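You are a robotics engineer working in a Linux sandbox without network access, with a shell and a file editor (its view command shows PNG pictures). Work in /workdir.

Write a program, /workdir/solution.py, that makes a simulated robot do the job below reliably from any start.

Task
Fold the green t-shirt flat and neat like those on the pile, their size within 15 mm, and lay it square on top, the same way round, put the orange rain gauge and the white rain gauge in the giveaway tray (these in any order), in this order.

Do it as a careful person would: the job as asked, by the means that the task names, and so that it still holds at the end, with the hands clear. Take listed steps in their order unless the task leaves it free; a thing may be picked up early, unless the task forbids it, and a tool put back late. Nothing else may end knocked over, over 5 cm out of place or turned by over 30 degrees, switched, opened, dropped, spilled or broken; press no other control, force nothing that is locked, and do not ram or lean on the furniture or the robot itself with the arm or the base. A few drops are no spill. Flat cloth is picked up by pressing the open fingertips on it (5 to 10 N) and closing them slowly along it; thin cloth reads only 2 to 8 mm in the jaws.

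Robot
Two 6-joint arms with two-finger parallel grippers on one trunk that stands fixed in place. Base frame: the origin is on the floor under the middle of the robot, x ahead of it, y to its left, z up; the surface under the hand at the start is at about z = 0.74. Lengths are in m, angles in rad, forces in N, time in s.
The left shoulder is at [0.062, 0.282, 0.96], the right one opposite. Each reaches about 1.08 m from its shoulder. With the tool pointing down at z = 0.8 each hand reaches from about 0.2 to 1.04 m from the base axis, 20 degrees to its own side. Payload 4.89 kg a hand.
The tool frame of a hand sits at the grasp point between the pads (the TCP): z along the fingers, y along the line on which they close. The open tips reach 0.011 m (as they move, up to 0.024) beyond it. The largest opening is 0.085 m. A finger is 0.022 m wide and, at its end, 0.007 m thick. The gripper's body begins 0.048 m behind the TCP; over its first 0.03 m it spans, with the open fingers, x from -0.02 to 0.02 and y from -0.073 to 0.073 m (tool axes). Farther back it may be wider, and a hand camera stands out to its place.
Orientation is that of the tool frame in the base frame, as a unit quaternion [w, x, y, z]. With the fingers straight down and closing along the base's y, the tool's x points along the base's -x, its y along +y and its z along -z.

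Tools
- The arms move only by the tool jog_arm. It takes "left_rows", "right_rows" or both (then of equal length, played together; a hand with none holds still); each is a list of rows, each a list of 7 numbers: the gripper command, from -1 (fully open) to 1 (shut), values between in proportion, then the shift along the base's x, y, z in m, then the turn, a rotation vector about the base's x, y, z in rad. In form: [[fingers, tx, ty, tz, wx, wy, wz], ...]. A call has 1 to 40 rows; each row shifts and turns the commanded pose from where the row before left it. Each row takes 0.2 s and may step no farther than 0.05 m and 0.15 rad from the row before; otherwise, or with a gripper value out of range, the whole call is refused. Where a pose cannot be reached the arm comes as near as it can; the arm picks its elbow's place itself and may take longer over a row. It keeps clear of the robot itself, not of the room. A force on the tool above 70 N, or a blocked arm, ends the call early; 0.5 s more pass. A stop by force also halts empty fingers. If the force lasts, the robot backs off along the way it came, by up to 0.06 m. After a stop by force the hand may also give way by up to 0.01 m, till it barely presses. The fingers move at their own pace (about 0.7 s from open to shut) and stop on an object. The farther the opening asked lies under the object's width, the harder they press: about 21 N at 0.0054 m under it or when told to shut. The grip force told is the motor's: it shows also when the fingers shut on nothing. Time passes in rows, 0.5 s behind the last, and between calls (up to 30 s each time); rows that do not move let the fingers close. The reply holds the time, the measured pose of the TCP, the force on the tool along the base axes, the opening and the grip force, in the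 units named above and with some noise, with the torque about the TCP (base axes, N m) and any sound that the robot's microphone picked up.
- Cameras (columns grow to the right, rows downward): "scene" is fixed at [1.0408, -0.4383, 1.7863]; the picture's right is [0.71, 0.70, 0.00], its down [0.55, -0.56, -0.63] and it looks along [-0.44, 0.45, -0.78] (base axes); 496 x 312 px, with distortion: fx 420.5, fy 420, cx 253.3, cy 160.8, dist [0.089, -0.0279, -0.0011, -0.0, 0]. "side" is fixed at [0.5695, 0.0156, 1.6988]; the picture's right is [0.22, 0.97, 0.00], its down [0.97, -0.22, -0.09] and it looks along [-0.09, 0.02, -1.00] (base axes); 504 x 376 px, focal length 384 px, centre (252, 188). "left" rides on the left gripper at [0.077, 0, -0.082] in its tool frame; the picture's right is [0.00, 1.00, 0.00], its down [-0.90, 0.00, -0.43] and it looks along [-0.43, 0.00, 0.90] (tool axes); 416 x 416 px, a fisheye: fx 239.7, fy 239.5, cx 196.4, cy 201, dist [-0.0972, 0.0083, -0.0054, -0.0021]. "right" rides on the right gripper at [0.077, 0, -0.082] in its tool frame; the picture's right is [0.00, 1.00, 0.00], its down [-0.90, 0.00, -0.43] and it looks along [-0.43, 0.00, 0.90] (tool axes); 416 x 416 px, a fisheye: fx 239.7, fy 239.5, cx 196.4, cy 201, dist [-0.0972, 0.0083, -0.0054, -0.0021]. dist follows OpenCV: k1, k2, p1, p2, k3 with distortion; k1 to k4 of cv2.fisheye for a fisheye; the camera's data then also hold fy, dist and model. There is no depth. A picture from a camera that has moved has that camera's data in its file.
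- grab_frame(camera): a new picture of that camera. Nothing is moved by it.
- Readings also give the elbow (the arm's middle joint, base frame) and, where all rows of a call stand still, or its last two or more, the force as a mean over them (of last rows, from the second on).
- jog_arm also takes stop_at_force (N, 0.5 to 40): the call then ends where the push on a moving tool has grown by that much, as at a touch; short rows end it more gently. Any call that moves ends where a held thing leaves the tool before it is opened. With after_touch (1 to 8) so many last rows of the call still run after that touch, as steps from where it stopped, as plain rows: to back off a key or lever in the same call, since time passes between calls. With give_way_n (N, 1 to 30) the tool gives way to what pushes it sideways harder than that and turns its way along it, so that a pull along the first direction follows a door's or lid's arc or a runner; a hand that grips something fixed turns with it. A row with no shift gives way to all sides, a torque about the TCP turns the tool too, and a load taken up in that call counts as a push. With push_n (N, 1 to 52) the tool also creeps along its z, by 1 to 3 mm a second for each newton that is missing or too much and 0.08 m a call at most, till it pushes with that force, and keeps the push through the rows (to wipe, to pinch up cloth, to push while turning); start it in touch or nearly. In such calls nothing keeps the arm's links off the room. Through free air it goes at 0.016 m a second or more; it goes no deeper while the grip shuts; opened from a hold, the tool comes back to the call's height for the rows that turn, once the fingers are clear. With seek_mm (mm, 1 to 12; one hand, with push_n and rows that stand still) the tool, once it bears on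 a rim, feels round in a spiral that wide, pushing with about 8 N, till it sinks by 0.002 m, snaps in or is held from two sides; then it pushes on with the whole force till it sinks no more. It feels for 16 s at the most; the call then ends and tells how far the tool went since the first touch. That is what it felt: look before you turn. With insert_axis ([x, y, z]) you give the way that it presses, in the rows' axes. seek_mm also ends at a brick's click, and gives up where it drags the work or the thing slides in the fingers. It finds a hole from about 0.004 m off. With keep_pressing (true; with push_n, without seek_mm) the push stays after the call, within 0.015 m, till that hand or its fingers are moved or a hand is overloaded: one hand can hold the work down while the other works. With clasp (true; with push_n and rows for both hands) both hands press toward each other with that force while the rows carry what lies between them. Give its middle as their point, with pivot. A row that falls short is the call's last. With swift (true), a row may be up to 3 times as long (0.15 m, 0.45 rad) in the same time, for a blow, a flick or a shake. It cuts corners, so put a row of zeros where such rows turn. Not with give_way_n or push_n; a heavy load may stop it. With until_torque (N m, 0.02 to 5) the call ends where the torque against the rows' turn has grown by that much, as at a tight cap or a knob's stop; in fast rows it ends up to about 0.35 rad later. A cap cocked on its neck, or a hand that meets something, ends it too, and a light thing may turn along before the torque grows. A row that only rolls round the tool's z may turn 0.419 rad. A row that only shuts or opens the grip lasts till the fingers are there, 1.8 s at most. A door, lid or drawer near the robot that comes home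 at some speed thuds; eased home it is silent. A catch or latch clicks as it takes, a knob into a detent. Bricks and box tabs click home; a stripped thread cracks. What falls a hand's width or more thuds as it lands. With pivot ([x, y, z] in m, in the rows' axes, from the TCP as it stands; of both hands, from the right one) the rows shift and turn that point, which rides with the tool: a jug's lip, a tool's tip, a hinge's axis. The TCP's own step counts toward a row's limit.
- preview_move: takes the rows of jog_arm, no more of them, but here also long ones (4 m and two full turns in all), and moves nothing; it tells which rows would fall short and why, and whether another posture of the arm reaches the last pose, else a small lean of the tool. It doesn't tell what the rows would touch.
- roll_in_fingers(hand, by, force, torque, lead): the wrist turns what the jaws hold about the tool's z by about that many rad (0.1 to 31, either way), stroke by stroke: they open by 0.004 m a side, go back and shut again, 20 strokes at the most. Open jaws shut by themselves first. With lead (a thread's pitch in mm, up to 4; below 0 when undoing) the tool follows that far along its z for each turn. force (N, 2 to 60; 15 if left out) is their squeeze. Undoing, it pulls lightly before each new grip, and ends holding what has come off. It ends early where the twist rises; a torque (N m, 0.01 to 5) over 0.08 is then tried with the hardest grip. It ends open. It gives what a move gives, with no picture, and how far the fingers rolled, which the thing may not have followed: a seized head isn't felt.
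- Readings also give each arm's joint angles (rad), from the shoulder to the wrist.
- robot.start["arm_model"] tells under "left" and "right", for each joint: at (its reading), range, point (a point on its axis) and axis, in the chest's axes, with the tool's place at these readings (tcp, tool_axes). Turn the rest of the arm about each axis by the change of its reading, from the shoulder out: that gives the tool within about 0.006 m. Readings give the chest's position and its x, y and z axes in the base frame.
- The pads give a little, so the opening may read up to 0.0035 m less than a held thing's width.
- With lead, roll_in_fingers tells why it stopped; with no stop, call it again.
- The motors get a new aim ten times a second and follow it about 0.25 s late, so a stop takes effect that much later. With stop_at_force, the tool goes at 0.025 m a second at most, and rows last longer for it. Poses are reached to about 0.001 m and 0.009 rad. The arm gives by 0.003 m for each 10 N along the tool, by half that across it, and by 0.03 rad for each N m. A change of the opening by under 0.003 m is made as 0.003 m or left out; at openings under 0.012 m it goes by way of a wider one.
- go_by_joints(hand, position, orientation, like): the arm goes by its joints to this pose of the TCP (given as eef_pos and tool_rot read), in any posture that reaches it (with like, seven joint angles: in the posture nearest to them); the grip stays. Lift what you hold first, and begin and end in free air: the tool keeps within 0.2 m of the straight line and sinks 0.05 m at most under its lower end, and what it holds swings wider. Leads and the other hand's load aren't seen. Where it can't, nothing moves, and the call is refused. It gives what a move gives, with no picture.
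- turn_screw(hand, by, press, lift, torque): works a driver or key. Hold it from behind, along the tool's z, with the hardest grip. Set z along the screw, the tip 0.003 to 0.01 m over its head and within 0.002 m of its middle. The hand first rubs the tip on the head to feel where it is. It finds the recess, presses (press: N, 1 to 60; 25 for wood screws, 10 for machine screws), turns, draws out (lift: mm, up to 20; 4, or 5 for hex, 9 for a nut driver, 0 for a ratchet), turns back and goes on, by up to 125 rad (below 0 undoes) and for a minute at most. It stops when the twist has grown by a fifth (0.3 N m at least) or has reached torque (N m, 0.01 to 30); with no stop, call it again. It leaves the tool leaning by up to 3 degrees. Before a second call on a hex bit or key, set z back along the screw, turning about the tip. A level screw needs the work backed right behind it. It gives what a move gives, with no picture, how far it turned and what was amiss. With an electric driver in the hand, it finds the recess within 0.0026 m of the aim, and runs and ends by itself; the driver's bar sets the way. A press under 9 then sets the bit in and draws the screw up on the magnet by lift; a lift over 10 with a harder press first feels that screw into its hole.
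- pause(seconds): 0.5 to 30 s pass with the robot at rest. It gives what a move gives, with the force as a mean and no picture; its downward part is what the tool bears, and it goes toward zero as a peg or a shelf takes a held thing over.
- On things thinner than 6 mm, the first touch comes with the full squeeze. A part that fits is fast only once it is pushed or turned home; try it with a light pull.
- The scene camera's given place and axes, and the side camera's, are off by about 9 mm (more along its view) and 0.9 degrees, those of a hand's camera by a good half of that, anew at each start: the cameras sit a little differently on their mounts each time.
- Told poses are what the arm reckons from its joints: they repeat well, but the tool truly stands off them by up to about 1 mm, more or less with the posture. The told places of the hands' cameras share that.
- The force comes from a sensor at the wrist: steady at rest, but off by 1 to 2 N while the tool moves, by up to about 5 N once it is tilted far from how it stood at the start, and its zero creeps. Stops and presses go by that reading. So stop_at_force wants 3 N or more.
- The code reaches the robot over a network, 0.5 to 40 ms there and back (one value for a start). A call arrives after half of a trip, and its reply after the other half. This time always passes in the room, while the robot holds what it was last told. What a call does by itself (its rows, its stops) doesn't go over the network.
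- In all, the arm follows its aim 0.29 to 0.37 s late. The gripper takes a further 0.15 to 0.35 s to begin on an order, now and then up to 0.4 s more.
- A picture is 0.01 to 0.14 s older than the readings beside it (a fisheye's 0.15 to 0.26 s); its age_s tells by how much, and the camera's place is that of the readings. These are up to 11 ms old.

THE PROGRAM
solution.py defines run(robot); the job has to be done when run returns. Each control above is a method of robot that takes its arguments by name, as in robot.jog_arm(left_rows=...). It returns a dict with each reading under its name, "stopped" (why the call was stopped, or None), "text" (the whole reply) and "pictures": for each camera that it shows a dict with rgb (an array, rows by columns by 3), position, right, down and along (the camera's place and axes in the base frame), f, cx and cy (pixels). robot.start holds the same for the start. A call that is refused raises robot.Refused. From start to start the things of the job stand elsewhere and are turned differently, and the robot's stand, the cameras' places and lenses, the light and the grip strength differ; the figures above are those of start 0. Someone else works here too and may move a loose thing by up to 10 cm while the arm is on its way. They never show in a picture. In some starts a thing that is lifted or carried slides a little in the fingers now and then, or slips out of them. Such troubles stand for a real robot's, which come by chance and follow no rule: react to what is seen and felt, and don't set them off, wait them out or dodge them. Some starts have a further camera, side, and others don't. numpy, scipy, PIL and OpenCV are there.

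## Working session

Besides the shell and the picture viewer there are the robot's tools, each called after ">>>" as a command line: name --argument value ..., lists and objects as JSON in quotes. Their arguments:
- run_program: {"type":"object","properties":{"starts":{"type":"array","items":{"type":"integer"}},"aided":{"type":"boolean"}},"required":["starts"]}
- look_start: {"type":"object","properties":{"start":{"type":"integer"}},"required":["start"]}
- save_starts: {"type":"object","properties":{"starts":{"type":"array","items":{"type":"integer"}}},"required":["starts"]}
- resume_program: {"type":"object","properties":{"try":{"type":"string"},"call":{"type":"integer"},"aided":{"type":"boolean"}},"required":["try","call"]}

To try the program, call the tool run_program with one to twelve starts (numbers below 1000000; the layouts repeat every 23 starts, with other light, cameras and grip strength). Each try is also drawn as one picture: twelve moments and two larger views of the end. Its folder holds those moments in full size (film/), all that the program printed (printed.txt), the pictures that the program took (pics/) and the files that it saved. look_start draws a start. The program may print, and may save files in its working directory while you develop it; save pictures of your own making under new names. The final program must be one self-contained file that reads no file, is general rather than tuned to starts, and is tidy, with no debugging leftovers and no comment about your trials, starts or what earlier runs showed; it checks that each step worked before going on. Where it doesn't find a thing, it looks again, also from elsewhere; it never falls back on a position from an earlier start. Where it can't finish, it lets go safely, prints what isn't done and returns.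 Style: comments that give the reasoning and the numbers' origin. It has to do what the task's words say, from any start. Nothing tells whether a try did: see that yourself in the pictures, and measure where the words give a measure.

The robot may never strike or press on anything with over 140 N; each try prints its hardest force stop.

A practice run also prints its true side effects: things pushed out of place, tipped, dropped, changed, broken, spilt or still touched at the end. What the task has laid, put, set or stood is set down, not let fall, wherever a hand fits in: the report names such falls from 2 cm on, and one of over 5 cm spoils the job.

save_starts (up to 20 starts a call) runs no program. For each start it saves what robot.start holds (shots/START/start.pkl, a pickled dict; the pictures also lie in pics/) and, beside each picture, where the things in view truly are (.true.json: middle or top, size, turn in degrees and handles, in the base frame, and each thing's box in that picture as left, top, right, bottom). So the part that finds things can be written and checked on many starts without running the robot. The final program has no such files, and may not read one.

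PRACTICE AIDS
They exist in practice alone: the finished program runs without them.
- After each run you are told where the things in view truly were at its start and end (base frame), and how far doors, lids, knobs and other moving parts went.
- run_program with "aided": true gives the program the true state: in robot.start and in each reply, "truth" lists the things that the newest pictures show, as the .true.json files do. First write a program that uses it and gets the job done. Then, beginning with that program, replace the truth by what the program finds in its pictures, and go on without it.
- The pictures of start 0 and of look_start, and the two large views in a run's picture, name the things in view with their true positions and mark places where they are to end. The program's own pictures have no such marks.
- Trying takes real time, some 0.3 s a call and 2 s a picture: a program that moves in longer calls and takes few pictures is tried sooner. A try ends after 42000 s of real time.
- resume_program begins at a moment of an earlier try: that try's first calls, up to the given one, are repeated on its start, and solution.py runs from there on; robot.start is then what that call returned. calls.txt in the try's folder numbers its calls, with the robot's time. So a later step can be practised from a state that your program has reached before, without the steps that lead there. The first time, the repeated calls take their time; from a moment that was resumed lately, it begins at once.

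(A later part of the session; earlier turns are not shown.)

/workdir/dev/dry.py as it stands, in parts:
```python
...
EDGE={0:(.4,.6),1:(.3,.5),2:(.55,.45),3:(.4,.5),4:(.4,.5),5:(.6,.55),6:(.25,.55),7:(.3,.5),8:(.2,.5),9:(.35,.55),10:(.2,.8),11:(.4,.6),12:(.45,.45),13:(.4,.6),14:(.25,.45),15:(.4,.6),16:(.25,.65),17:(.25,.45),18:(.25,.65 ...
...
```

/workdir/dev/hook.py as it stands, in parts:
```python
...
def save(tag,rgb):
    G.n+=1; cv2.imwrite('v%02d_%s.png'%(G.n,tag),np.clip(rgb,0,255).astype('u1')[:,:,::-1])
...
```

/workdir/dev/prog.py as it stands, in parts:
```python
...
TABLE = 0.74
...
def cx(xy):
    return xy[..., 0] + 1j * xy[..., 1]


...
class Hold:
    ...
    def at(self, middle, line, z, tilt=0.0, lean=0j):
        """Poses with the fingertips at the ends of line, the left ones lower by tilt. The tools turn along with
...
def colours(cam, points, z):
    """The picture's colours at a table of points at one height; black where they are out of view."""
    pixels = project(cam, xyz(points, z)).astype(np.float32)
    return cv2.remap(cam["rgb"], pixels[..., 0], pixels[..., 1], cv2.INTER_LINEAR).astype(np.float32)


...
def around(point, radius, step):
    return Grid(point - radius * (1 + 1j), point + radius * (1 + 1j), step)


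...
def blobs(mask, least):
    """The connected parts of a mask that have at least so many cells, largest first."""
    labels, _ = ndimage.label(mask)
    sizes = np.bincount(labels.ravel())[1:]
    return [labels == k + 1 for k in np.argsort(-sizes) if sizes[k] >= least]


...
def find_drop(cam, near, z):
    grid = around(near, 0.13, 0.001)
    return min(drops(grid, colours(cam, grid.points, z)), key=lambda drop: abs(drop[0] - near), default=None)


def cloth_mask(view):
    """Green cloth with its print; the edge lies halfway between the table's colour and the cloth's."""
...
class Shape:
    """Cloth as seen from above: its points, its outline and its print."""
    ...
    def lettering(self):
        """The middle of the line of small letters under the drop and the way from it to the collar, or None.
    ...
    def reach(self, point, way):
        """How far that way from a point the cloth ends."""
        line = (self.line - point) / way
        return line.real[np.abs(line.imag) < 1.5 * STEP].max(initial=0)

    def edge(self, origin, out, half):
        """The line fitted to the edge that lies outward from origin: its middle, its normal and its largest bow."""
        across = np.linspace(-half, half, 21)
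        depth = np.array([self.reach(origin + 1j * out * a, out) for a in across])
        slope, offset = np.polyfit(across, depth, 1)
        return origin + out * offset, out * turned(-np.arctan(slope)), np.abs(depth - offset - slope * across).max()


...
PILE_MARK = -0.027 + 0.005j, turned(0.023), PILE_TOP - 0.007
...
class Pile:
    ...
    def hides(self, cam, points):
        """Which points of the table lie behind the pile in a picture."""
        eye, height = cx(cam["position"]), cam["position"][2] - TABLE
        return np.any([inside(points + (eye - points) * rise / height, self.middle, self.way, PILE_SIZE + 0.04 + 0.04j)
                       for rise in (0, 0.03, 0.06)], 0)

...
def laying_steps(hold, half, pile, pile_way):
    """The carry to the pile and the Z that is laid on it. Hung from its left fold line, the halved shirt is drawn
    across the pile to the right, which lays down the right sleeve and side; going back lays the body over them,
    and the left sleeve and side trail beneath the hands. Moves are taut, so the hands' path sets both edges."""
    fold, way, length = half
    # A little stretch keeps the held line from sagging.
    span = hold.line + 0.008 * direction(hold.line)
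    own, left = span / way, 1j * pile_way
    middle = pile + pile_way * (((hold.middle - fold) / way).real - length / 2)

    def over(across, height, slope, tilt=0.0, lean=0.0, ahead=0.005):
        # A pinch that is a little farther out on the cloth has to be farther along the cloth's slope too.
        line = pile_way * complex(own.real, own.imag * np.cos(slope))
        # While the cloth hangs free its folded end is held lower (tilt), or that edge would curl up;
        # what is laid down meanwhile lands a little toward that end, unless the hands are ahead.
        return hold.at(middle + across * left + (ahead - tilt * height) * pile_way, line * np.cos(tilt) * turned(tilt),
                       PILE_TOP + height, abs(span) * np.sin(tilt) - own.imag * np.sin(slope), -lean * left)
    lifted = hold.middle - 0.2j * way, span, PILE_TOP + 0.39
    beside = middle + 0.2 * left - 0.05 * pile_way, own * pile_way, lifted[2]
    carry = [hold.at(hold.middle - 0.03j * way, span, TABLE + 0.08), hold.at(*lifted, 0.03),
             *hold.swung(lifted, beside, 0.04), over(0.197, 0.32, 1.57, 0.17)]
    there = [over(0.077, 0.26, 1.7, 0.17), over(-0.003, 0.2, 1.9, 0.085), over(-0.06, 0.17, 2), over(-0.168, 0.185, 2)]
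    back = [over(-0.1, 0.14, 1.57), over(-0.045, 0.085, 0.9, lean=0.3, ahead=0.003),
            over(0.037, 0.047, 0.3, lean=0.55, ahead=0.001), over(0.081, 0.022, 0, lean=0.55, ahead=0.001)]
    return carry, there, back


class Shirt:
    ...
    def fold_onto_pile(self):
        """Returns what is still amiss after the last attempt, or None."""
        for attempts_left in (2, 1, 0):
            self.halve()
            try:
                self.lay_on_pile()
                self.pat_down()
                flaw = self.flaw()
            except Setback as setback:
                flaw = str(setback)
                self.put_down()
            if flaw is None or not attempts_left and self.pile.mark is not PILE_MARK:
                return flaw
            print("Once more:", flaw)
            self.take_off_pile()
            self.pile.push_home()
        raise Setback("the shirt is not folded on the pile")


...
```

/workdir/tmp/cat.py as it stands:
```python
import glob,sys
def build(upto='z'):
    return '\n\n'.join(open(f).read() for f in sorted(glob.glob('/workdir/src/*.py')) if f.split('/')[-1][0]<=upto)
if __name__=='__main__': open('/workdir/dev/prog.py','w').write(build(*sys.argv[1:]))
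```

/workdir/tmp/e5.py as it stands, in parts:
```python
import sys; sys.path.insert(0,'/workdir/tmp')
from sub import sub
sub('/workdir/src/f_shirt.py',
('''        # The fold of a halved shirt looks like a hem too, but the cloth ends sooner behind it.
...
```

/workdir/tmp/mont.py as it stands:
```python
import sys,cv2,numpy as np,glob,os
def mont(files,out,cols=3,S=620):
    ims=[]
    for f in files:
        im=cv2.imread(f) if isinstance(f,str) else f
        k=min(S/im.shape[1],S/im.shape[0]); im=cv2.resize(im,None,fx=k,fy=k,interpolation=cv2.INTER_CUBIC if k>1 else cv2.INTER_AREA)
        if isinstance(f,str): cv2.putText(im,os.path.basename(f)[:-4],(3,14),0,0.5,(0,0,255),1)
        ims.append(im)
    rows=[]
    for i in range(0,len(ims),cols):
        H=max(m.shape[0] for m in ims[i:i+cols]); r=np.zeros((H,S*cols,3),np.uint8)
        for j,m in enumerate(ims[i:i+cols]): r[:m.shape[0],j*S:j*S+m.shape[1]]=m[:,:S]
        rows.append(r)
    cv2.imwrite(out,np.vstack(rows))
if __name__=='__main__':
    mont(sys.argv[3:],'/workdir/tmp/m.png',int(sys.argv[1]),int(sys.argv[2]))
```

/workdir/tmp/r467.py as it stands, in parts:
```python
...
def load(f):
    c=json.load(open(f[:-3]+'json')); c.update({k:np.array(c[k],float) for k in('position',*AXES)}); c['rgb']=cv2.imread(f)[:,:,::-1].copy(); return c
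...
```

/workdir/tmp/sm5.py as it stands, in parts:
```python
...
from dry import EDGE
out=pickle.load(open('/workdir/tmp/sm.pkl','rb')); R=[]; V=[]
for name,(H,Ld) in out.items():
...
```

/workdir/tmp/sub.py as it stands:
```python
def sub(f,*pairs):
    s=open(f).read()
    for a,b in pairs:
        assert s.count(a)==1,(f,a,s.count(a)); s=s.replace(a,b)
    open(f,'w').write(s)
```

```bash
cd /workdir && cat src/a_kinematics.py
```

```text
"""Fold the green t-shirt, lay it on the pile, then stand both rain gauges in the giveaway tray.

Spreading and folding the shirt takes two hands and most of the table that both can reach. So the gauges and
the tray are first set aside, and the pile is pushed into the hands' common reach; tray and pile go back to
their places afterwards. Everything is found with the hand cameras. Places on the table are complex numbers
x + iy in the base frame, and ways (directions) are complex numbers of size 1.
"""
import re
from contextlib import suppress
from functools import lru_cache
from itertools import cycle, product

import cv2
import numpy as np
from scipy import ndimage
from scipy.optimize import least_squares
from scipy.spatial import cKDTree
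from scipy.spatial.distance import cdist
from scipy.spatial.transform import Rotation

HANDS = ("left", "right")
SIDE = {"left": 1.0, "right": -1.0}
UP = np.array([0.0, 0.0, 1.0])
TABLE = 0.74


class Setback(Exception):
    """A step did not work out; the caller lets go, looks again and goes on from what it sees."""


def cx(xy):
    return xy[..., 0] + 1j * xy[..., 1]


def vec(z):
    return np.stack([np.real(z), np.imag(z)], -1)


def xyz(point, z):
    return np.stack(np.broadcast_arrays(np.real(point), np.imag(point), z), -1).astype(float)


def direction(z):
    return z / (abs(z) + 1e-12)


def turned(angle):
    return np.exp(1j * angle)


def wrap(angle):
    return (angle + np.pi) % (2 * np.pi) - np.pi


# ---------------------------------------------------------------------------------------------------------
# Tool poses, reach and clearance

# The arms' geometry and joint ranges, as in robot.start["arm_model"]; the shoulder's range is cut where the
# elbow would meet the mast behind it.
BASE = {h: np.array([0.06, 0.42 * SIDE[h], 0.96]) for h in HANDS}
UPPER_ARM, FOREARM, WRIST_OFFSET, WRIST_LINK, TOOL_LENGTH = 0.425, 0.392, 0.134, 0.1, 0.242
JOINT_LOW = np.array([-2.967, -0.9, 0.035, -1.152, -2.967, -3.054])
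JOINT_HIGH = np.array([2.967, 1.955, 2.862, 4.765, 2.967, 3.054])
FINGERS_DOWN = Rotation.from_quat([0, 1, 0, 0])
MAX_OPENING = 0.085
TIPS, OPEN_TIPS = 0.023, 0.011  # how far the nearly shut and the open fingers end beyond the TCP

# An arm is covered by rows of balls between its points (first, last, count, radius): fingers, palm, the hand's
# body, camera, two wrist links, forearm and upper arm. The robot's own guard halts an arm when these balls are
# about 0.01 from each other or from the beam that carries the arms, as preview_move tells.
HAND_POINTS = [[0, 0, 0], [0, 0, -0.04], [0, -0.035, -0.07], [0, 0.035, -0.07], [0, 0, -0.11], [0.077, 0, -0.1]]
BALL_ROWS = ((0, 1, 3, 0.034), (2, 3, 3, 0.03), (4, 6, 7, 0.042), (5, 5, 1, 0.025), (6, 7, 5, 0.05), (7, 8, 5, 0.05),
             (8, 9, 12, 0.05), (10, 11, 9, 0.09))
BALL_WEIGHTS = np.vstack([np.linspace(*np.eye(12)[[first, last]], count) for first, last, count, _ in BALL_ROWS])
BALL_RADII = np.concatenate([[radius] * count for *_, count, radius in BALL_ROWS])
HAND_BALLS, UPPER_ARM_BALLS = slice(19), slice(-9, None)
BEAM = np.array([[0.12, y, 0.77, 0.045] for y in np.linspace(-0.52, 0.52, 41)])
CLEARANCE = 0.028


def pose(point, z, yaw=0.0, lean=0j):
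    """A tool pose as six numbers: place, yaw (not wrapped; at 0 the fingers close along y), and the lean,
    which is the way toward which the fingers point times their angle from straight down."""
    return np.array([point.real, point.imag, z, yaw, lean.real, lean.imag], float)


def rotation_of(p):
    return Rotation.from_rotvec([p[5], -p[4], 0]) * Rotation.from_euler("z", p[3]) * FINGERS_DOWN


def shifted(p, by=0j, dz=0.0):
    return p + pose(by, dz)


def advanced(p, distance):
    """The pose moved along its fingers."""
    step = rotation_of(p).apply(distance * UP)
    return shifted(p, cx(step), step[2])


def outward(hand, point):
    """Heading of the arm's plane when its tool is over a point."""
    ray = point - cx(BASE[hand])
    return np.angle(ray) + SIDE[hand] * np.arcsin(WRIST_OFFSET / max(abs(ray), 0.2))


def posture(hand, p):
    """Joint angles and the places of elbow, wrist and wrist end with the elbow up, or None if out of reach."""
    side, axes = SIDE[hand], rotation_of(p).as_matrix()
    end = p[:3] - TOOL_LENGTH * axes[:, 2] - BASE[hand]
    if abs(cx(end)) < WRIST_OFFSET + 0.02:
        return None
    pan = np.angle(cx(end)) + side * np.arcsin(WRIST_OFFSET / abs(cx(end)))
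    out, across = np.array([[np.cos(pan), np.sin(pan), 0], [-np.sin(pan), np.cos(pan), 0]])
    link = (axes[:, 2] @ out) * UP - axes[2, 2] * out
    link /= np.linalg.norm(link) + 1e-12
    wrist = end - WRIST_LINK * link
    r, z = wrist @ out, wrist[2]
    cosine = (r * r + z * z - UPPER_ARM ** 2 - FOREARM ** 2) / (2 * UPPER_ARM * FOREARM)
    if abs(cosine) > 1:
        return None
    bend = np.arccos(cosine)
    lift = np.arctan2(r, z) - np.arctan2(FOREARM * np.sin(bend), UPPER_ARM + FOREARM * cosine)
    pitch = (lift + bend + np.arctan2(link[2], link @ out) + 1.35) % (2 * np.pi) - 1.35
    swing = wrap(np.pi / 2 + side * np.arcsin(np.clip(axes[:, 2] @ across, -1, 1)))
    # The wrist cannot roll over, so the yaw tells which way round it has turned.
    twist = p[3] - pan
    roll = side * (twist + wrap(np.arctan2(-axes[:, 1] @ link, -axes[:, 0] @ link) - twist))
    elbow = UPPER_ARM * (np.sin(lift) * out + np.cos(lift) * UP)
    return np.array([-side * pan, lift, bend, pitch, swing, roll]), BASE[hand] + np.array([elbow, r * out + z * UP, end])


def limbs(hand, p):
    """Middles and radii of the balls that cover the arm."""
    joints, (elbow, wrist, end) = posture(hand, p)
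    inward = -SIDE[hand] * WRIST_OFFSET * xyz(1j * turned(-SIDE[hand] * joints[0]), 0)
    points = np.vstack([p[:3] + rotation_of(p).apply(HAND_POINTS), end, wrist + inward, wrist, elbow, elbow + inward,
                        BASE[hand] + inward])
    return np.c_[BALL_WEIGHTS @ points, BALL_RADII]


def gap(first, second):
    return np.min(cdist(first[:, :3], second[:, :3]) - first[:, 3:] - second[:, 3])


def reachable(hand, p, bend=0.3):
    """In reach with the elbow still bent, off the joints' stops, and with the hand clear of its own upper arm
    and of the beam."""
    found = posture(hand, p)
    if found is None:
        return False
    joints = found[0]
    if joints[2] < bend or np.any(joints < JOINT_LOW + 0.06) or np.any(joints > JOINT_HIGH - 0.06):
        return False
    balls = limbs(hand, p)
    return bool(gap(balls[HAND_BALLS], np.vstack([balls[UPPER_ARM_BALLS], BEAM])) > 0.02)


def leaned(hand, point, z, yaw=0.0, lean=0j, beyond=0.0):
    """The pose that the arm reaches with the least further lean (outward, or inward near its base), or None.
    The place is that of the point which lies `beyond` the TCP."""
    way = turned(outward(hand, point)) * np.sign(abs(point - cx(BASE[hand])) - 0.5)
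    for more in np.arange(0, 1.3, 0.05):
        p = advanced(pose(point, z, yaw, lean + more * way), -beyond)
        if reachable(hand, p):
            return p
    return None


def nearly_over(hand, point, z):
    """The pose over a point, or as little nearer to the arm's base as the reach demands."""
    inward = direction(cx(BASE[hand]) - point)
    poses = (leaned(hand, point + distance * inward, z) for distance in np.arange(0, 0.5, 0.02))
    return next((p for p in poses if p is not None), None)


def least_gap(path, checks=8):
    """The least distance between the arms on straight moves along a path of pose pairs."""
    least = 1.0
    for a, b in zip(path, path[1:]):
        for k in np.arange(1, checks + 1) / checks:
            between = {h: a[h] + k * (b[h] - a[h]) for h in HANDS}
            if all(posture(h, p) for h, p in between.items()):
                least = min(least, gap(*[limbs(h, between[h]) for h in HANDS]))
    return least


def in_reach(*steps):
    return all(p is not None for step in steps for p in step.values())


def pinch_options(hand, point, closing, surface, turn, shift):
    """Costs and poses for pinching cloth. The tool leans only about the line on which the fingers close,
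    so both tips bear on the cloth; where that is not enough, that line swivels."""
    options = []
    for swivel in (0, 0.4, -0.4, 0.8, -0.8, 1.2, -1.2, 1.57):
        for half_turns in (-1, 0, 1):
            yaw = wrap(np.angle(closing) - np.pi / 2 + swivel) + half_turns * np.pi
            twist = max(abs(yaw - outward(hand, point)), abs(yaw + turn - outward(hand, point + shift)))
            for lean in (0, 0.17, -0.17, 0.34, -0.34, 0.5, -0.5, 0.65, -0.65) if twist < 2.8 else ():
                # A leaning tip, 0.022 wide, meets the cloth with its corner.
                tips = pose(point, surface - 0.0005 + 0.008 * abs(np.sin(lean)), yaw, lean * turned(yaw))
                options.append((abs(swivel) + 0.8 * abs(lean) + 0.1 * twist, advanced(tips, 0.001 - TIPS)))
    return sorted(options, key=lambda option: option[0])


def plan_pinch(targets, surface=TABLE, turn=0.0, shift=0j, standing=None):
    """The cheapest poses for one or two hands that are in reach and clear of each other, or None.
    targets holds (point, closing way) by hand; the wrists keep room for the turn and shift to come;
    standing is the pose of a hand that stays."""
    options = {h: pinch_options(h, *targets[h], surface, turn, shift) if h in targets else [(0, standing)]
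               for h in HANDS}

    @lru_cache(None)
    def balls(hand, k):
        """The arm at the pinch and on its way down to it."""
        low = options[hand][k][1]
        high = shifted(low, dz=0.08 * (hand in targets))
        fits = reachable(hand, low) and reachable(hand, high, 0.15) if hand in targets else posture(hand, low)
        return fits and (limbs(hand, low), limbs(hand, high))

    costs = np.add.outer(*[[option[0] for option in options[h]] for h in HANDS])
    for i, j in zip(*np.unravel_index(np.argsort(costs, axis=None, kind="stable"), costs.shape)):
        left, right = balls("left", i), balls("right", j)
        if left and right and min(map(gap, left, right)) > CLEARANCE:
            return {h: options[h][k][1] for h, k in zip(HANDS, (i, j)) if h in targets}
    return None


def turn_between(first, last):
    """The turn from one line between the hands to another, the way round that does not cross the arms."""
    return np.angle(last / 1j) - np.angle(first / 1j)


class Hold:
    """Cloth pinched by both hands: the middle between the fingertips and the line from the right to the left.
    Hands that hold a fold keep the lean with which they took it; at loose corners they need not."""

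    def __init__(self, poses, corners=False):
        self.poses = {h: pose(cx(p), p[2], p[3]) for h, p in poses.items()} if corners else poses
        left, right = (cx(advanced(poses[h], TIPS)) for h in HANDS)
        self.middle, self.line = (left + right) / 2, left - right

    def at(self, middle, line, z, tilt=0.0, lean=0j):
        """Poses with the fingertips at the ends of line, the left ones lower by tilt. The tools turn along with
        the cloth, and each wrist leans out to its own side if the arms come too near. A pose that cannot be is None."""
        turn = turn_between(self.line, line)
        leans = {h: cx(p[4:]) * turned(turn) + lean for h, p in self.poses.items()}
        # Leaning by over 0.75 near the table would bring the hand's camera down on it.
        leans = {h: lean * 0.75 / max(abs(lean), 0.75) for h, lean in leans.items()}
        best, most = dict.fromkeys(HANDS), CLEARANCE - 0.012
        for apart in sorted(product((0, 0.12, 0.24, 0.36), repeat=2), key=sum):
            poses = {h: leaned(h, middle + SIDE[h] * line / 2, z - SIDE[h] * tilt / 2, p[3] + turn,
                               leans[h] - 1j * SIDE[h] * apart[h == "right"], TIPS)
                     for h, p in self.poses.items()}
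            room = gap(*[limbs(h, poses[h]) for h in HANDS]) if in_reach(poses) else 0
            if room > most:
                best, most = poses, room
            if room == 0 or room > CLEARANCE + 0.005:
                break
        return best

    def nearest(self, way, middle, *args, **options):
        """That middle, or as little farther that way as the hands need to be there with some reach to spare."""
        middles = middle + way * np.arange(0, 0.23, 0.01)
        return next((m for m in middles if in_reach(self.at(m - 0.01 * way, *args, **options))), middle)

    def swung(self, first, last, tilt=0.0):
        """Steps from one (middle, line, height) to another along which the hands keep their distance."""
        (a, line, low), (b, end, high) = first, last
        turn = turn_between(line, end)
        shares = np.linspace(0, 1, 2 + int(abs(turn) / 0.35 + (abs(b - a) + abs(high - low)) / 0.25))[1:]
        return [self.at(a + k * (b - a), line * abs(end / line) ** k * turned(k * turn), low + k * (high - low), k * tilt)
                for k in shares]
```

```bash
cd /workdir && python tmp/sm0.py 065 2>&1 | tail -13; ls tmp/sm*.py; python tmp/sm5.py 065 | tail -24; for d in runs/065_start*; do echo $d $(cat $d/printed.txt | tr '\n' '|'); done
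```

```text
065_start9202 0.27 [148, 172] [150, 152, 158, 164, 170, 212, 214, 219, 225, 231]
065_start9205 0.44 [152, 176, 277, 299] [154, 156, 162, 168, 174, 218, 220, 230, 236, 241, 247, 279, 281, 287, 292, 297, 338, 340, 345, 351, 356]
065_start9210 0.17 [137, 140, 152] [142, 144, 150, 193, 195, 200]
065_start9212 0.20 [155, 179] [157, 159, 165, 171, 176, 219, 221, 226, 232, 237]
065_start9215 0.24 [159, 177, 242, 269, 286] [161, 163, 169, 175, 217, 219, 229, 235, 240, 271, 273, 278, 284, 324, 326, 331, 336]
065_start9216 0.21 [141, 153] [143, 145, 151, 194, 196, 201]
065_start9217 0.23 [146, 170] [149, 151, 157, 162, 168, 210, 213, 218, 224, 229]
065_start9218 0.23 [137, 156] [140, 142, 148, 154, 196, 198, 204, 209]
065_start9219 0.18 [159, 284, 286, 313, 380, 382, 409, 436, 503, 505, 531, 558] [34, 288, 290, 295, 301, 306, 311, 351, 353, 362, 368, 373, 378, 411, 413, 418, 424, 429, 434, 474, 476, 485, 490, 496, 501, 533, 535, 540, 546, 551, 556, 594, 596, 601, 607, 612]
065_start9220 0.17 [155, 180, 256, 293, 315] [158, 161, 166, 172, 178, 225, 227, 237, 243, 248, 254, 295, 297, 303, 308, 313, 359, 361, 366, 372, 377]
065_start9221 0.22 [143, 162] [146, 148, 154, 159, 202, 205, 210, 216]
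065_start9222 0.26 [148, 150, 174] [153, 155, 161, 167, 172, 214, 216, 222, 227, 233]
tmp/sm0.py
tmp/sm1.py
tmp/sm2.py
tmp/sm3.py
tmp/sm4.py
tmp/sm5.py
[[9210   10   20   45  -22   14   -1    0    0    0    0   36   36 -124 -124 -123  124  127 -109  107  253    5]
 [9216   16   25   57  -40  -43   -1    0    0    0    0   45   24 -125 -122 -121  127  128 -107  111  253    4]
 [9217   17   25   61  -39  -41   -1    0    0    0    0   51   24 -126 -125 -124  117  117 -107  113  244    3]
 [9218   18   25   45  -34    9    0    0    0    0    0   43   36 -130 -124 -123  125  124 -112  110  255    5]
 [9221   21   35   57  -40  -39   -1    0    0    0    0   50   24 -123 -119 -118  129  132 -109  109  255    3]
 [9215   15   40   61  -30    1    1    0    0    0    0   50   36 -121 -124 -124  129  126 -111  106  257    2]
 [9215   15   40   68  -47   50    0    0    0    0    0  100    0 -102 -113 -108  106  106  -99   99  219   -2]
 [9215   15   40   61  -30    1    0    0    0    0    0   45   36 -126 -124 -123  126  125 -111  107  252    3]
 [9212   12   45   63  -38  -40    1    0    0    0    0   51   24 -124 -123 -123  123  120 -109  111  247   -1]
 [9202    2   55   83  -26  -24    1    0    0    0   34   64   32 -121 -125 -130  122  119 -109  106  252   -2]
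 [9222   22   55   76  -31  -29   -1    0    0    0   34   62   39 -125 -125 -128  127  122 -109  109  256    3]
 [9205    5   60   84  -21  -17    0    0  -40    0   50   55   43 -122 -117 -109  132  142 -111  113  264    7]
 [9205    5   60   93  -56   -4    0    0  -40    0   50 -100 -100 -105 -115 -109  104  104  -99   99  220   -2]
 [9205    5   60   84  -20  -16    0    0  -40    0   50   50   43 -120 -119 -114  131  133 -111  113  256    5]
 [9220   20   60   89  -15  -11   -1    0  -40    0   50   55   62 -120 -118 -117  125  136 -114  110  261    6]
 [9220   20   60   92  -37  -13    0    0  -40    0   50   90   34 -105 -115 -110  102  102  -99   97  218   -1]
 [9220   20   60   89  -17  -22    0    0  -40    0   50   50   47 -116 -115 -114  136  135 -108  109  255    4]
 [9219   19   65   82  -28  -34    1    0    0    0   65   59   33 -126 -127 -140  118  115 -111  109  258   -5]
 [9219   19   65   92  -69   32    0    0    0    0   65 -100 -100 -107 -116 -108  100  102  -96  103  219   -1]
 [9219   19   65   82  -28  -33    0    0    0    0   65   59   29 -124 -124 -132  127  122 -110  110  259    0]
 [9219   19   65   92  -69   31   -1    0    0    0   50 -100 -100 -106 -116 -108  101  102  -96  102  218   -1]
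 [9219   19   65   83  -25  -31    0    0    0    0   65   54   33 -122 -122 -122  130  130 -108  109  254    3]]
[9215   15   50   74  -35  -12    0    0  -11    0   31   35   15 -119 -121 -120  121  121 -107  107  246    2]
[ 5.9  5.9 15.2 15.3 14.4 25.7  0.7  0.  17.8  0.  26.8 55.4 47.1  8.   4.2  8.6 10.8 11.6  5.3  4.6 15.5  3.2]
runs/065_start9202 The folded shirt measures 0.253 by 0.216 m.|The shirt is on the pile and both gauges are in the tray.|
runs/065_start9205 Once more: it sticks out|The folded shirt measures 0.257 by 0.226 m.|The shirt is on the pile and both gauges are in the tray.|
runs/065_start9210 The folded shirt measures 0.253 by 0.217 m.|The shirt is on the pile and both gauges are in the tray.|
runs/065_start9212 The folded shirt measures 0.248 by 0.221 m.|The shirt is on the pile and both gauges are in the tray.|
runs/065_start9215 Once more: the fingers missed the orange gauge|The folded shirt measures 0.258 by 0.219 m.|Once more: it is not safely of the pile's size|The folded shirt measures 0.253 by 0.219 m.|The shirt is on the pile and both gauges are in the tray.|
runs/065_start9216 The folded shirt measures 0.254 by 0.219 m.|The shirt is on the pile and both gauges are in the tray.|
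runs/065_start9217 The folded shirt measures 0.246 by 0.221 m.|The shirt is on the pile and both gauges are in the tray.|
runs/065_start9218 The folded shirt measures 0.256 by 0.223 m.|The shirt is on the pile and both gauges are in the tray.|
runs/065_start9219 Once more: the shirt hung short, so it was not held by a corner|Once more: the shirt hung short, so it was not held by a corner|Once more: it sticks out|The folded shirt measures 0.259 by 0.221 m.|Once more: it is not safely of the pile's size|The folded shirt measures 0.255 by 0.218 m.|The shirt is on the pile and both gauges are in the tray.|
runs/065_start9220 The folded shirt measures 0.261 by 0.225 m.|Once more: it is not safely of the pile's size|The folded shirt measures 0.255 by 0.218 m.|The shirt is on the pile and both gauges are in the tray.|
runs/065_start9221 The folded shirt measures 0.256 by 0.219 m.|The shirt is on the pile and both gauges are in the tray.|
runs/065_start9222 The folded shirt measures 0.256 by 0.219 m.|The shirt is on the pile and both gauges are in the tray.|
```

```bash
cd /workdir && cat > tmp/sm6.py <<'E'
import sys,glob,pickle,os,re; sys.path.insert(0,'/workdir/tmp')
from r467 import *
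from dry import EDGE
out=pickle.load(open('/workdir/tmp/sm.pkl','rb')); R=[]; V=[]
for name,(H,Ld) in out.items():
    if name[:3] not in sys.argv[1:] or not H: continue
    S=int(name.split('start')[1])
    for (n0,c0,a0),(n1,c1,a1) in zip(Ld,Ld[1:]):
        h=[x for x in H if n0-12<x[0]<n1]
        if not(30<n1-n0<50) or not h: continue
        n,c,aim=h[-1]
        g=around(aim,0.4,0.0015); v=colours(c,g.points,TABLE+.004); d=find_drop(c0,a0-0.06,PILE_MARK[2]); u=d[1]/PILE_MARK[1]; m=d[0]-u*PILE_MARK[0]
        p=Pile.__new__(Pile); p.middle,p.way=m,u
        s=Shape(g,v,blobs(cloth_mask(v)&~p.hides(c,g.points),0.01/g.step**2)[0]); k=s.lettering(); fold,o,bow=s.edge(k[0],-k[1],0.11); skew=np.angle(-o/k[1])
        ln=[s.reach(fold+1j*o*a,-o) for a in(-0.1,-0.058,0,0.058,0.1)]; lf=((k[0]-fold)/-o).real
        G=around(0j,0.17,0.001); v1=colours(c1,m+u*G.points,0.812); t=Shape(G,v1,blobs(cloth_mask(v1),1)[0]); k1=t.lettering(); L=t.line
        if np.ptp(L.real)<0.23 or not k1: continue
        rear=[-t.reach(1j*a,-1) for a in(0.085,0,-0.085)]; front=[L.real[(L.imag>a)&(L.imag<b)].max() for a,b in((0.03,0.08),(-0.08,-0.03))]
        R.append([S,S%23,EDGE[S%23][0]*100,skew*100,lf*1e3,*np.array(ln)*1e3,*np.array(rear+front+[k1[0].real,np.ptp(L.real)])*1e3,np.angle(k1[1])*100])
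        G2=around(0j,0.17,0.001); w0=np.clip(colours(c,fold-o*(G2.points+0.122),TABLE+.004),0,255).astype('u1')[:,:,::-1].copy()
        w=np.clip(v1,0,255).astype('u1')[:,:,::-1].copy(); cv2.putText(w,'%d %d %d'%(S,lf*1e3,np.ptp(L.real)*1e3),(3,20),0,0.7,(0,0,255),2); V.append(np.hstack([w0,w]))
R=np.array(R); np.set_printoptions(linewidth=200,threshold=99999); print('start lay near | skew | letter-fold | half len x5 | rear L M R | front L R | letters x | len | letters')
o=np.argsort(R[:,4]); print(np.round(R[o]).astype(int)); print(np.round(R.mean(0),1)); print(np.round(R.std(0),1)); np.save('/workdir/tmp/sm6.npy',R)
pickle.dump([V[i] for i in o],open('/workdir/tmp/sm6.pkl','wb'))
E
python tmp/sm6.py 058 059 060 062 065
```

```text
start lay near | skew | letter-fold | half len x5 | rear L M R | front L R | letters x | len | letters
[[2316   16   25   -4   31  243  245  247  245  243 -125 -121 -124  121  120  -87  252    4]
 [4602    2   55   -4   33  245  247  249  249  244 -131 -127 -133  116  112  -94  250    5]
 [ 929    9   35   -1   34  239  241  245  245  244 -123 -123 -123  123  125  -86  253    4]
 [6922   22   55   -4   34  244  245  246  246  244 -128 -129 -136  119  115  -91  255    2]
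 [9212   12   45    1   34  242  247  250  250  247 -124 -123 -123  123  120  -89  247   -1]
 [6904    4   40    1   35  243  245  247  248  242 -126 -124 -124  120  120  -87  246    1]
 [ 921    1   30    0   35  237  243  243  243  242 -123 -120 -121  124  125  -84  250   -1]
 [ 934   14   25   -3   35  242  245  246  245  244 -123 -120 -125  122  120  -85  248    4]
 [2304    4   40   -1   36  244  248  250  251  248 -131 -128 -130  119  116  -88  252    3]
 [2319   19   65    2   37  246  249  252  250  247 -127 -125 -126  121  117  -89  249    2]
 [9216   16   25   -1   37  239  245  242  243  243 -125 -122 -121  127  128  -82  253    4]
 [9215   15   40    1   37  237  247  243  244  244 -121 -124 -124  129  126  -83  257    2]
 [ 941   21   35   -1   37  239  242  243  243  242 -124 -127 -129  123  119  -83  252    1]
 [9215   15   40    0   37  238  247  242  242  242 -126 -124 -123  126  125  -83  252    3]
 [ 923    3   40   -1   38  235  244  238  242  239 -122 -118 -124  126  123  -79  251    3]
 [ 942   22   55    0   38  236  245  240  242  239 -121 -123 -128  123  118  -84  253   -3]
 [ 931   11   40    0   38  236  243  241  242  241 -125 -124 -127  121  117  -83  250    0]
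 [6900    0   40   -3   38  242  244  245  243  244 -124 -125 -125  126  127  -82  254    5]
 [9210   10   20   -1   38  237  245  242  243  242 -124 -124 -123  124  127  -82  253    5]
 [ 928    8   20    0   38  239  248  242  245  241 -120 -119 -118  129  128  -79  252    2]
 [6902    2   55    1   38  226  246  238  246  236 -124 -124 -129  124  123  -76  255    1]
 [6901    1   30    1   38  243  249  248  249  247 -125 -124 -122  128  130  -82  256    4]
 [2318   18   25    0   38  238  247  243  243  243 -120 -119 -118  131  132  -77  253    4]
 [2305    5   60    0   38  244  247  247  247  243 -126 -121 -119  127  128  -78  256    3]
 [6906    6   25    0   39  236  246  240  244  241 -123 -123 -123  127  125  -82  252    3]
 [ 920    0   40    0   39  239  249  243  243  242 -123 -120 -122  129  131  -77  254    3]
 [6900    0   40   -1   39  238  247  242  244  243 -123 -124 -125  127  124  -80  253    0]
 [6911   11   40   -2   39  242  246  245  245  246 -125 -124 -125  124  127  -82  254    3]
 [2306    6   25   -1   39  236  245  242  245  243 -125 -122 -114  123  127  -82  252    4]
 [9222   22   55   -1   39  243  244  246  245  244 -125 -125 -128  127  122  -85  256    3]
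 [6917   17   25    2   39  239  244  243  246  241 -125 -124 -125  124  123  -80  251    0]
 [6908    8   20   -1   39  238  247  242  243  241 -124 -124 -124  124  124  -81  250    2]
 [6921   21   35    1   39  240  245  244  245  244 -121 -121 -115  128  125  -80  252    1]
 [6907    7   30    3   39  243  246  247  246  243 -120 -122 -127  123  120  -80  250   -2]
 [6919   19   65   -2   39  240  244  242  243  241 -125 -125 -129  123  118  -83  254    3]
 [6913   13   40   -1   39  236  245  242  243  242 -119 -118 -119  128  129  -79  251    1]
 [9219   19   65    0   40  240  251  244  245  241 -122 -122 -122  130  130  -80  254    3]
 [9219   19   65    0   40  229  250  242  241  233 -124 -124 -132  127  122  -81  259    0]
 [6915   15   40    0   40  240  248  242  242  240 -122 -122 -122  130  128  -81  254    2]
 [9217   17   25   -1   40  237  244  248  248  247 -126 -125 -124  117  117  -85  244    3]
 [6910   10   20    2   40  238  247  241  246  240 -126 -125 -126  121  124  -82  252    1]
 [9218   18   25    0   40  237  248  240  242  238 -130 -124 -123  125  124  -82  255    5]
 [9220   20   60   -1   40  239  245  242  245  230 -120 -118 -117  125  136  -72  261    6]
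 [2312   12   45    1   40  240  242  244  244  243 -118 -120 -122  124  122  -79  248    1]
 [6920   20   60   -2   40  240  246  245  247  243 -122 -118 -112  131  133  -74  256    7]
 [9220   20   60    0   40  237  246  240  243  242 -116 -115 -114  136  135  -65  255    4]
 [6909    9   35   -1   41  242  249  247  247  245 -122 -121 -121  131  131  -78  254    2]
 [9205    5   60    0   41  240  249  248  247  241 -122 -117 -109  132  142  -71  264    7]
 [ 927    7   30    1   41  242  246  249  250  248 -124 -121 -120  123  120  -78  247    2]
 [9202    2   55    1   41  240  245  247  249  249 -121 -125 -130  122  119  -81  252   -2]
 [ 933   13   40   -2   41  239  248  245  245  243 -126 -126 -124  123  126  -83  253    3]
 [2302    2   55    0   41  235  245  241  244  241 -123 -123 -129  122  116  -81  252   -2]
 [ 940   20   60   -1   41  241  244  245  246  242 -124 -122 -127  125  120  -79  252    3]
 [ 940   20   60    0   41  241  249  244  243  241 -120 -120 -125  129  132  -73  258    3]
 [6903    3   40    0   41  243  251  247  249  244 -125 -123 -124  129  125  -80  254    2]
 [6916   16   25    0   41  243  251  246  247  231 -128 -125 -122  125  128  -81  257    7]
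 [2310   10   20   -1   42  240  248  246  247  246 -125 -122 -118  123  126  -78  252    4]
 [9221   21   35   -1   42  239  248  241  244  241 -123 -119 -118  129  132  -79  255    3]
 [6905    5   60   -1   42  241  250  246  248  244 -122 -119 -112  132  131  -72  254    6]
 [6912   12   45    2   42  238  244  243  247  246 -124 -122 -126  123  122  -76  249   -1]
 [6918   18   25   -2   42  238  250  245  246  231 -123 -120 -122  130  132  -74  256    5]
 [9205    5   60    0   42  239  245  243  249  242 -120 -119 -114  131  133  -70  256    5]
 [6914   14   25    1   43  240  251  245  247  237 -124 -122 -121  129  129  -79  253    5]
 [6905    5   60    2   43  240  252  246  249  244 -120 -112 -107  134  138  -66  258    5]
 [9219   19   65    1   44  226  240  233  243  232 -126 -127 -140  118  115  -79  258   -5]
 [2317   17   25    4   44  235  243  245  247  245 -122 -121 -126  125  121  -76  251   -5]]
[5594.4   11.7   41.3   -0.3   39.   239.2  246.4  244.1  245.4  242.  -123.6 -122.2 -123.1  125.4  124.8  -80.3  252.9    2.4]
[3156.5    6.9   14.6    1.5    2.5    3.7    2.5    3.3    2.3    3.9    2.8    3.1    5.8    4.1    6.     5.2    3.3    2.6]
```

```bash
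cd /workdir && cat tmp/sub.py tmp/dr.sh; python - <<'E'
import sys; sys.path.insert(0,'/workdir/tmp')
from sub import sub
sub('/workdir/src/f_shirt.py',
('''    middle = pile + pile_way * (((hold.middle - fold) / way).real - length / 2)

    def over(across, height, slope, tilt=0.0, lean=0.0, ahead=0.005):
''','''    middle = pile + pile_way * (((hold.middle - fold) / way).real - length / 2)
    # A shoulder that is pinched with leaning or swivelled fingers hangs askew. The cloth below it then lands behind
    # the hands, by 12 mm for each radian of lean and 40 mm for each radian of swivel.
    shoulder = hold.poses["right"]
    askew = 0.012 * abs(cx(shoulder[4:])) + 0.02 * np.sin(2 * (shoulder[3] - np.angle(way)))

    def over(across, height, slope, tilt=0.0, lean=0.0, hanging=1.0):
'''),
('''        return hold.at(middle + across * left + (ahead''','''        ahead = 0.001 + 0.4 * askew + hanging * (0.004 + 0.6 * askew)
        return hold.at(middle + across * left + (ahead'''),
('''lean=0.3, ahead=0.003),
            over(0.037, 0.047, 0.3, lean=0.55, ahead=0.001), over(0.081, 0.022, 0, lean=0.55, ahead=0.001)]''',
'''lean=0.3, hanging=0.5),
            over(0.037, 0.047, 0.3, lean=0.55, hanging=0), over(0.081, 0.022, 0, lean=0.55, hanging=0)]'''),
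('for attempts_left in (2, 1, 0):','for attempts_left in reversed(range(5)):'))
E
python tmp/cat.py; diff dev/prog.py solution.py; time bash tmp/dr.sh "" "flaw=1 again=1" 2>&1 | cut -c1-220 | tail -70
```

```text
def sub(f,*pairs):
    s=open(f).read()
    for a,b in pairs:
        assert s.count(a)==1,(f,a,s.count(a)); s=s.replace(a,b)
    open(f,'w').write(s)
cd /workdir; n=0
for o in "$@"; do n=$((n+1)); OMP_NUM_THREADS=1 python dev/dry.py $o > tmp/o$n.txt 2>&1 & [ $((n%2)) = 0 ] && wait; done; wait; n=0
for o in "$@"; do n=$((n+1)); echo "== $o"; grep -vE "limit -0.01|calright" tmp/o$n.txt | awk '/^ /{if(h)print h; h=""; print; next} /SETBACK|FAIL|Error/{print; h=""; next} {h=substr($0,1,22)}' | cut -c1-260; done
1167,1170d1166
<     # A shoulder that is pinched with leaning or swivelled fingers hangs askew. The cloth below it then lands behind
<     # the hands, by 12 mm for each radian of lean and 40 mm for each radian of swivel.
<     shoulder = hold.poses["right"]
<     askew = 0.012 * abs(cx(shoulder[4:])) + 0.02 * np.sin(2 * (shoulder[3] - np.angle(way)))
1172c1168
<     def over(across, height, slope, tilt=0.0, lean=0.0, hanging=1.0):
---
>     def over(across, height, slope, tilt=0.0, lean=0.0, ahead=0.005):
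1177d1172
<         ahead = 0.001 + 0.4 * askew + hanging * (0.004 + 0.6 * askew)
1185,1186c1180,1181
<     back = [over(-0.1, 0.14, 1.57), over(-0.045, 0.085, 0.9, lean=0.3, hanging=0.5),
<             over(0.037, 0.047, 0.3, lean=0.55, hanging=0), over(0.081, 0.022, 0, lean=0.55, hanging=0)]
---
>     back = [over(-0.1, 0.14, 1.57), over(-0.045, 0.085, 0.9, lean=0.3, ahead=0.003),
>             over(0.037, 0.047, 0.3, lean=0.55, ahead=0.001), over(0.081, 0.022, 0, lean=0.55, ahead=0.001)]
1582c1577
<         for attempts_left in reversed(range(5)):
---
>         for attempts_left in (2, 1, 0):
== 
10 | 0.2 | OK | t=234 
       gap 0.022 halve:1459>fold_half:1429>release:1249
20 | 0.6 | OK | t=248 
       gap 0.021 halve:1459>fold_half:1429>release:1249
== flaw=1 again=1
2 | 0.55 | OK | t=449 
       pile -0.075 take_off_pile:1573>pinch:1232>travel:669
5 | 0.6 | OK | t=444 c
       pile 0.005 take_off_pile:1573>pinch:1232>travel:669
10 | 0.2 | OK | t=388 
       gap 0.022 halve:1459>fold_half:1429>release:1249
17 | 0.25 | OK | t=441
       pile -0.0 take_off_pile:1573>pinch:1232>travel:669
19 | 0.65 | OK | t=456
       pile -0.075 take_off_pile:1573>pinch:1232>travel:669
20 | 0.6 | OK | t=421 
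       gap 0.021 halve:1459>fold_half:1429>release:1249
22 | 0.55 | OK | t=451
       pile -0.075 take_off_pile:1573>pinch:1232>travel:669
real	2m22.106s
user	3m39.948s
sys	0m2.045s
```

```bash
cd /workdir && cp dev/prog.py solution.py && cp solution.py old/solution066.py
```

```text
(no output)
```

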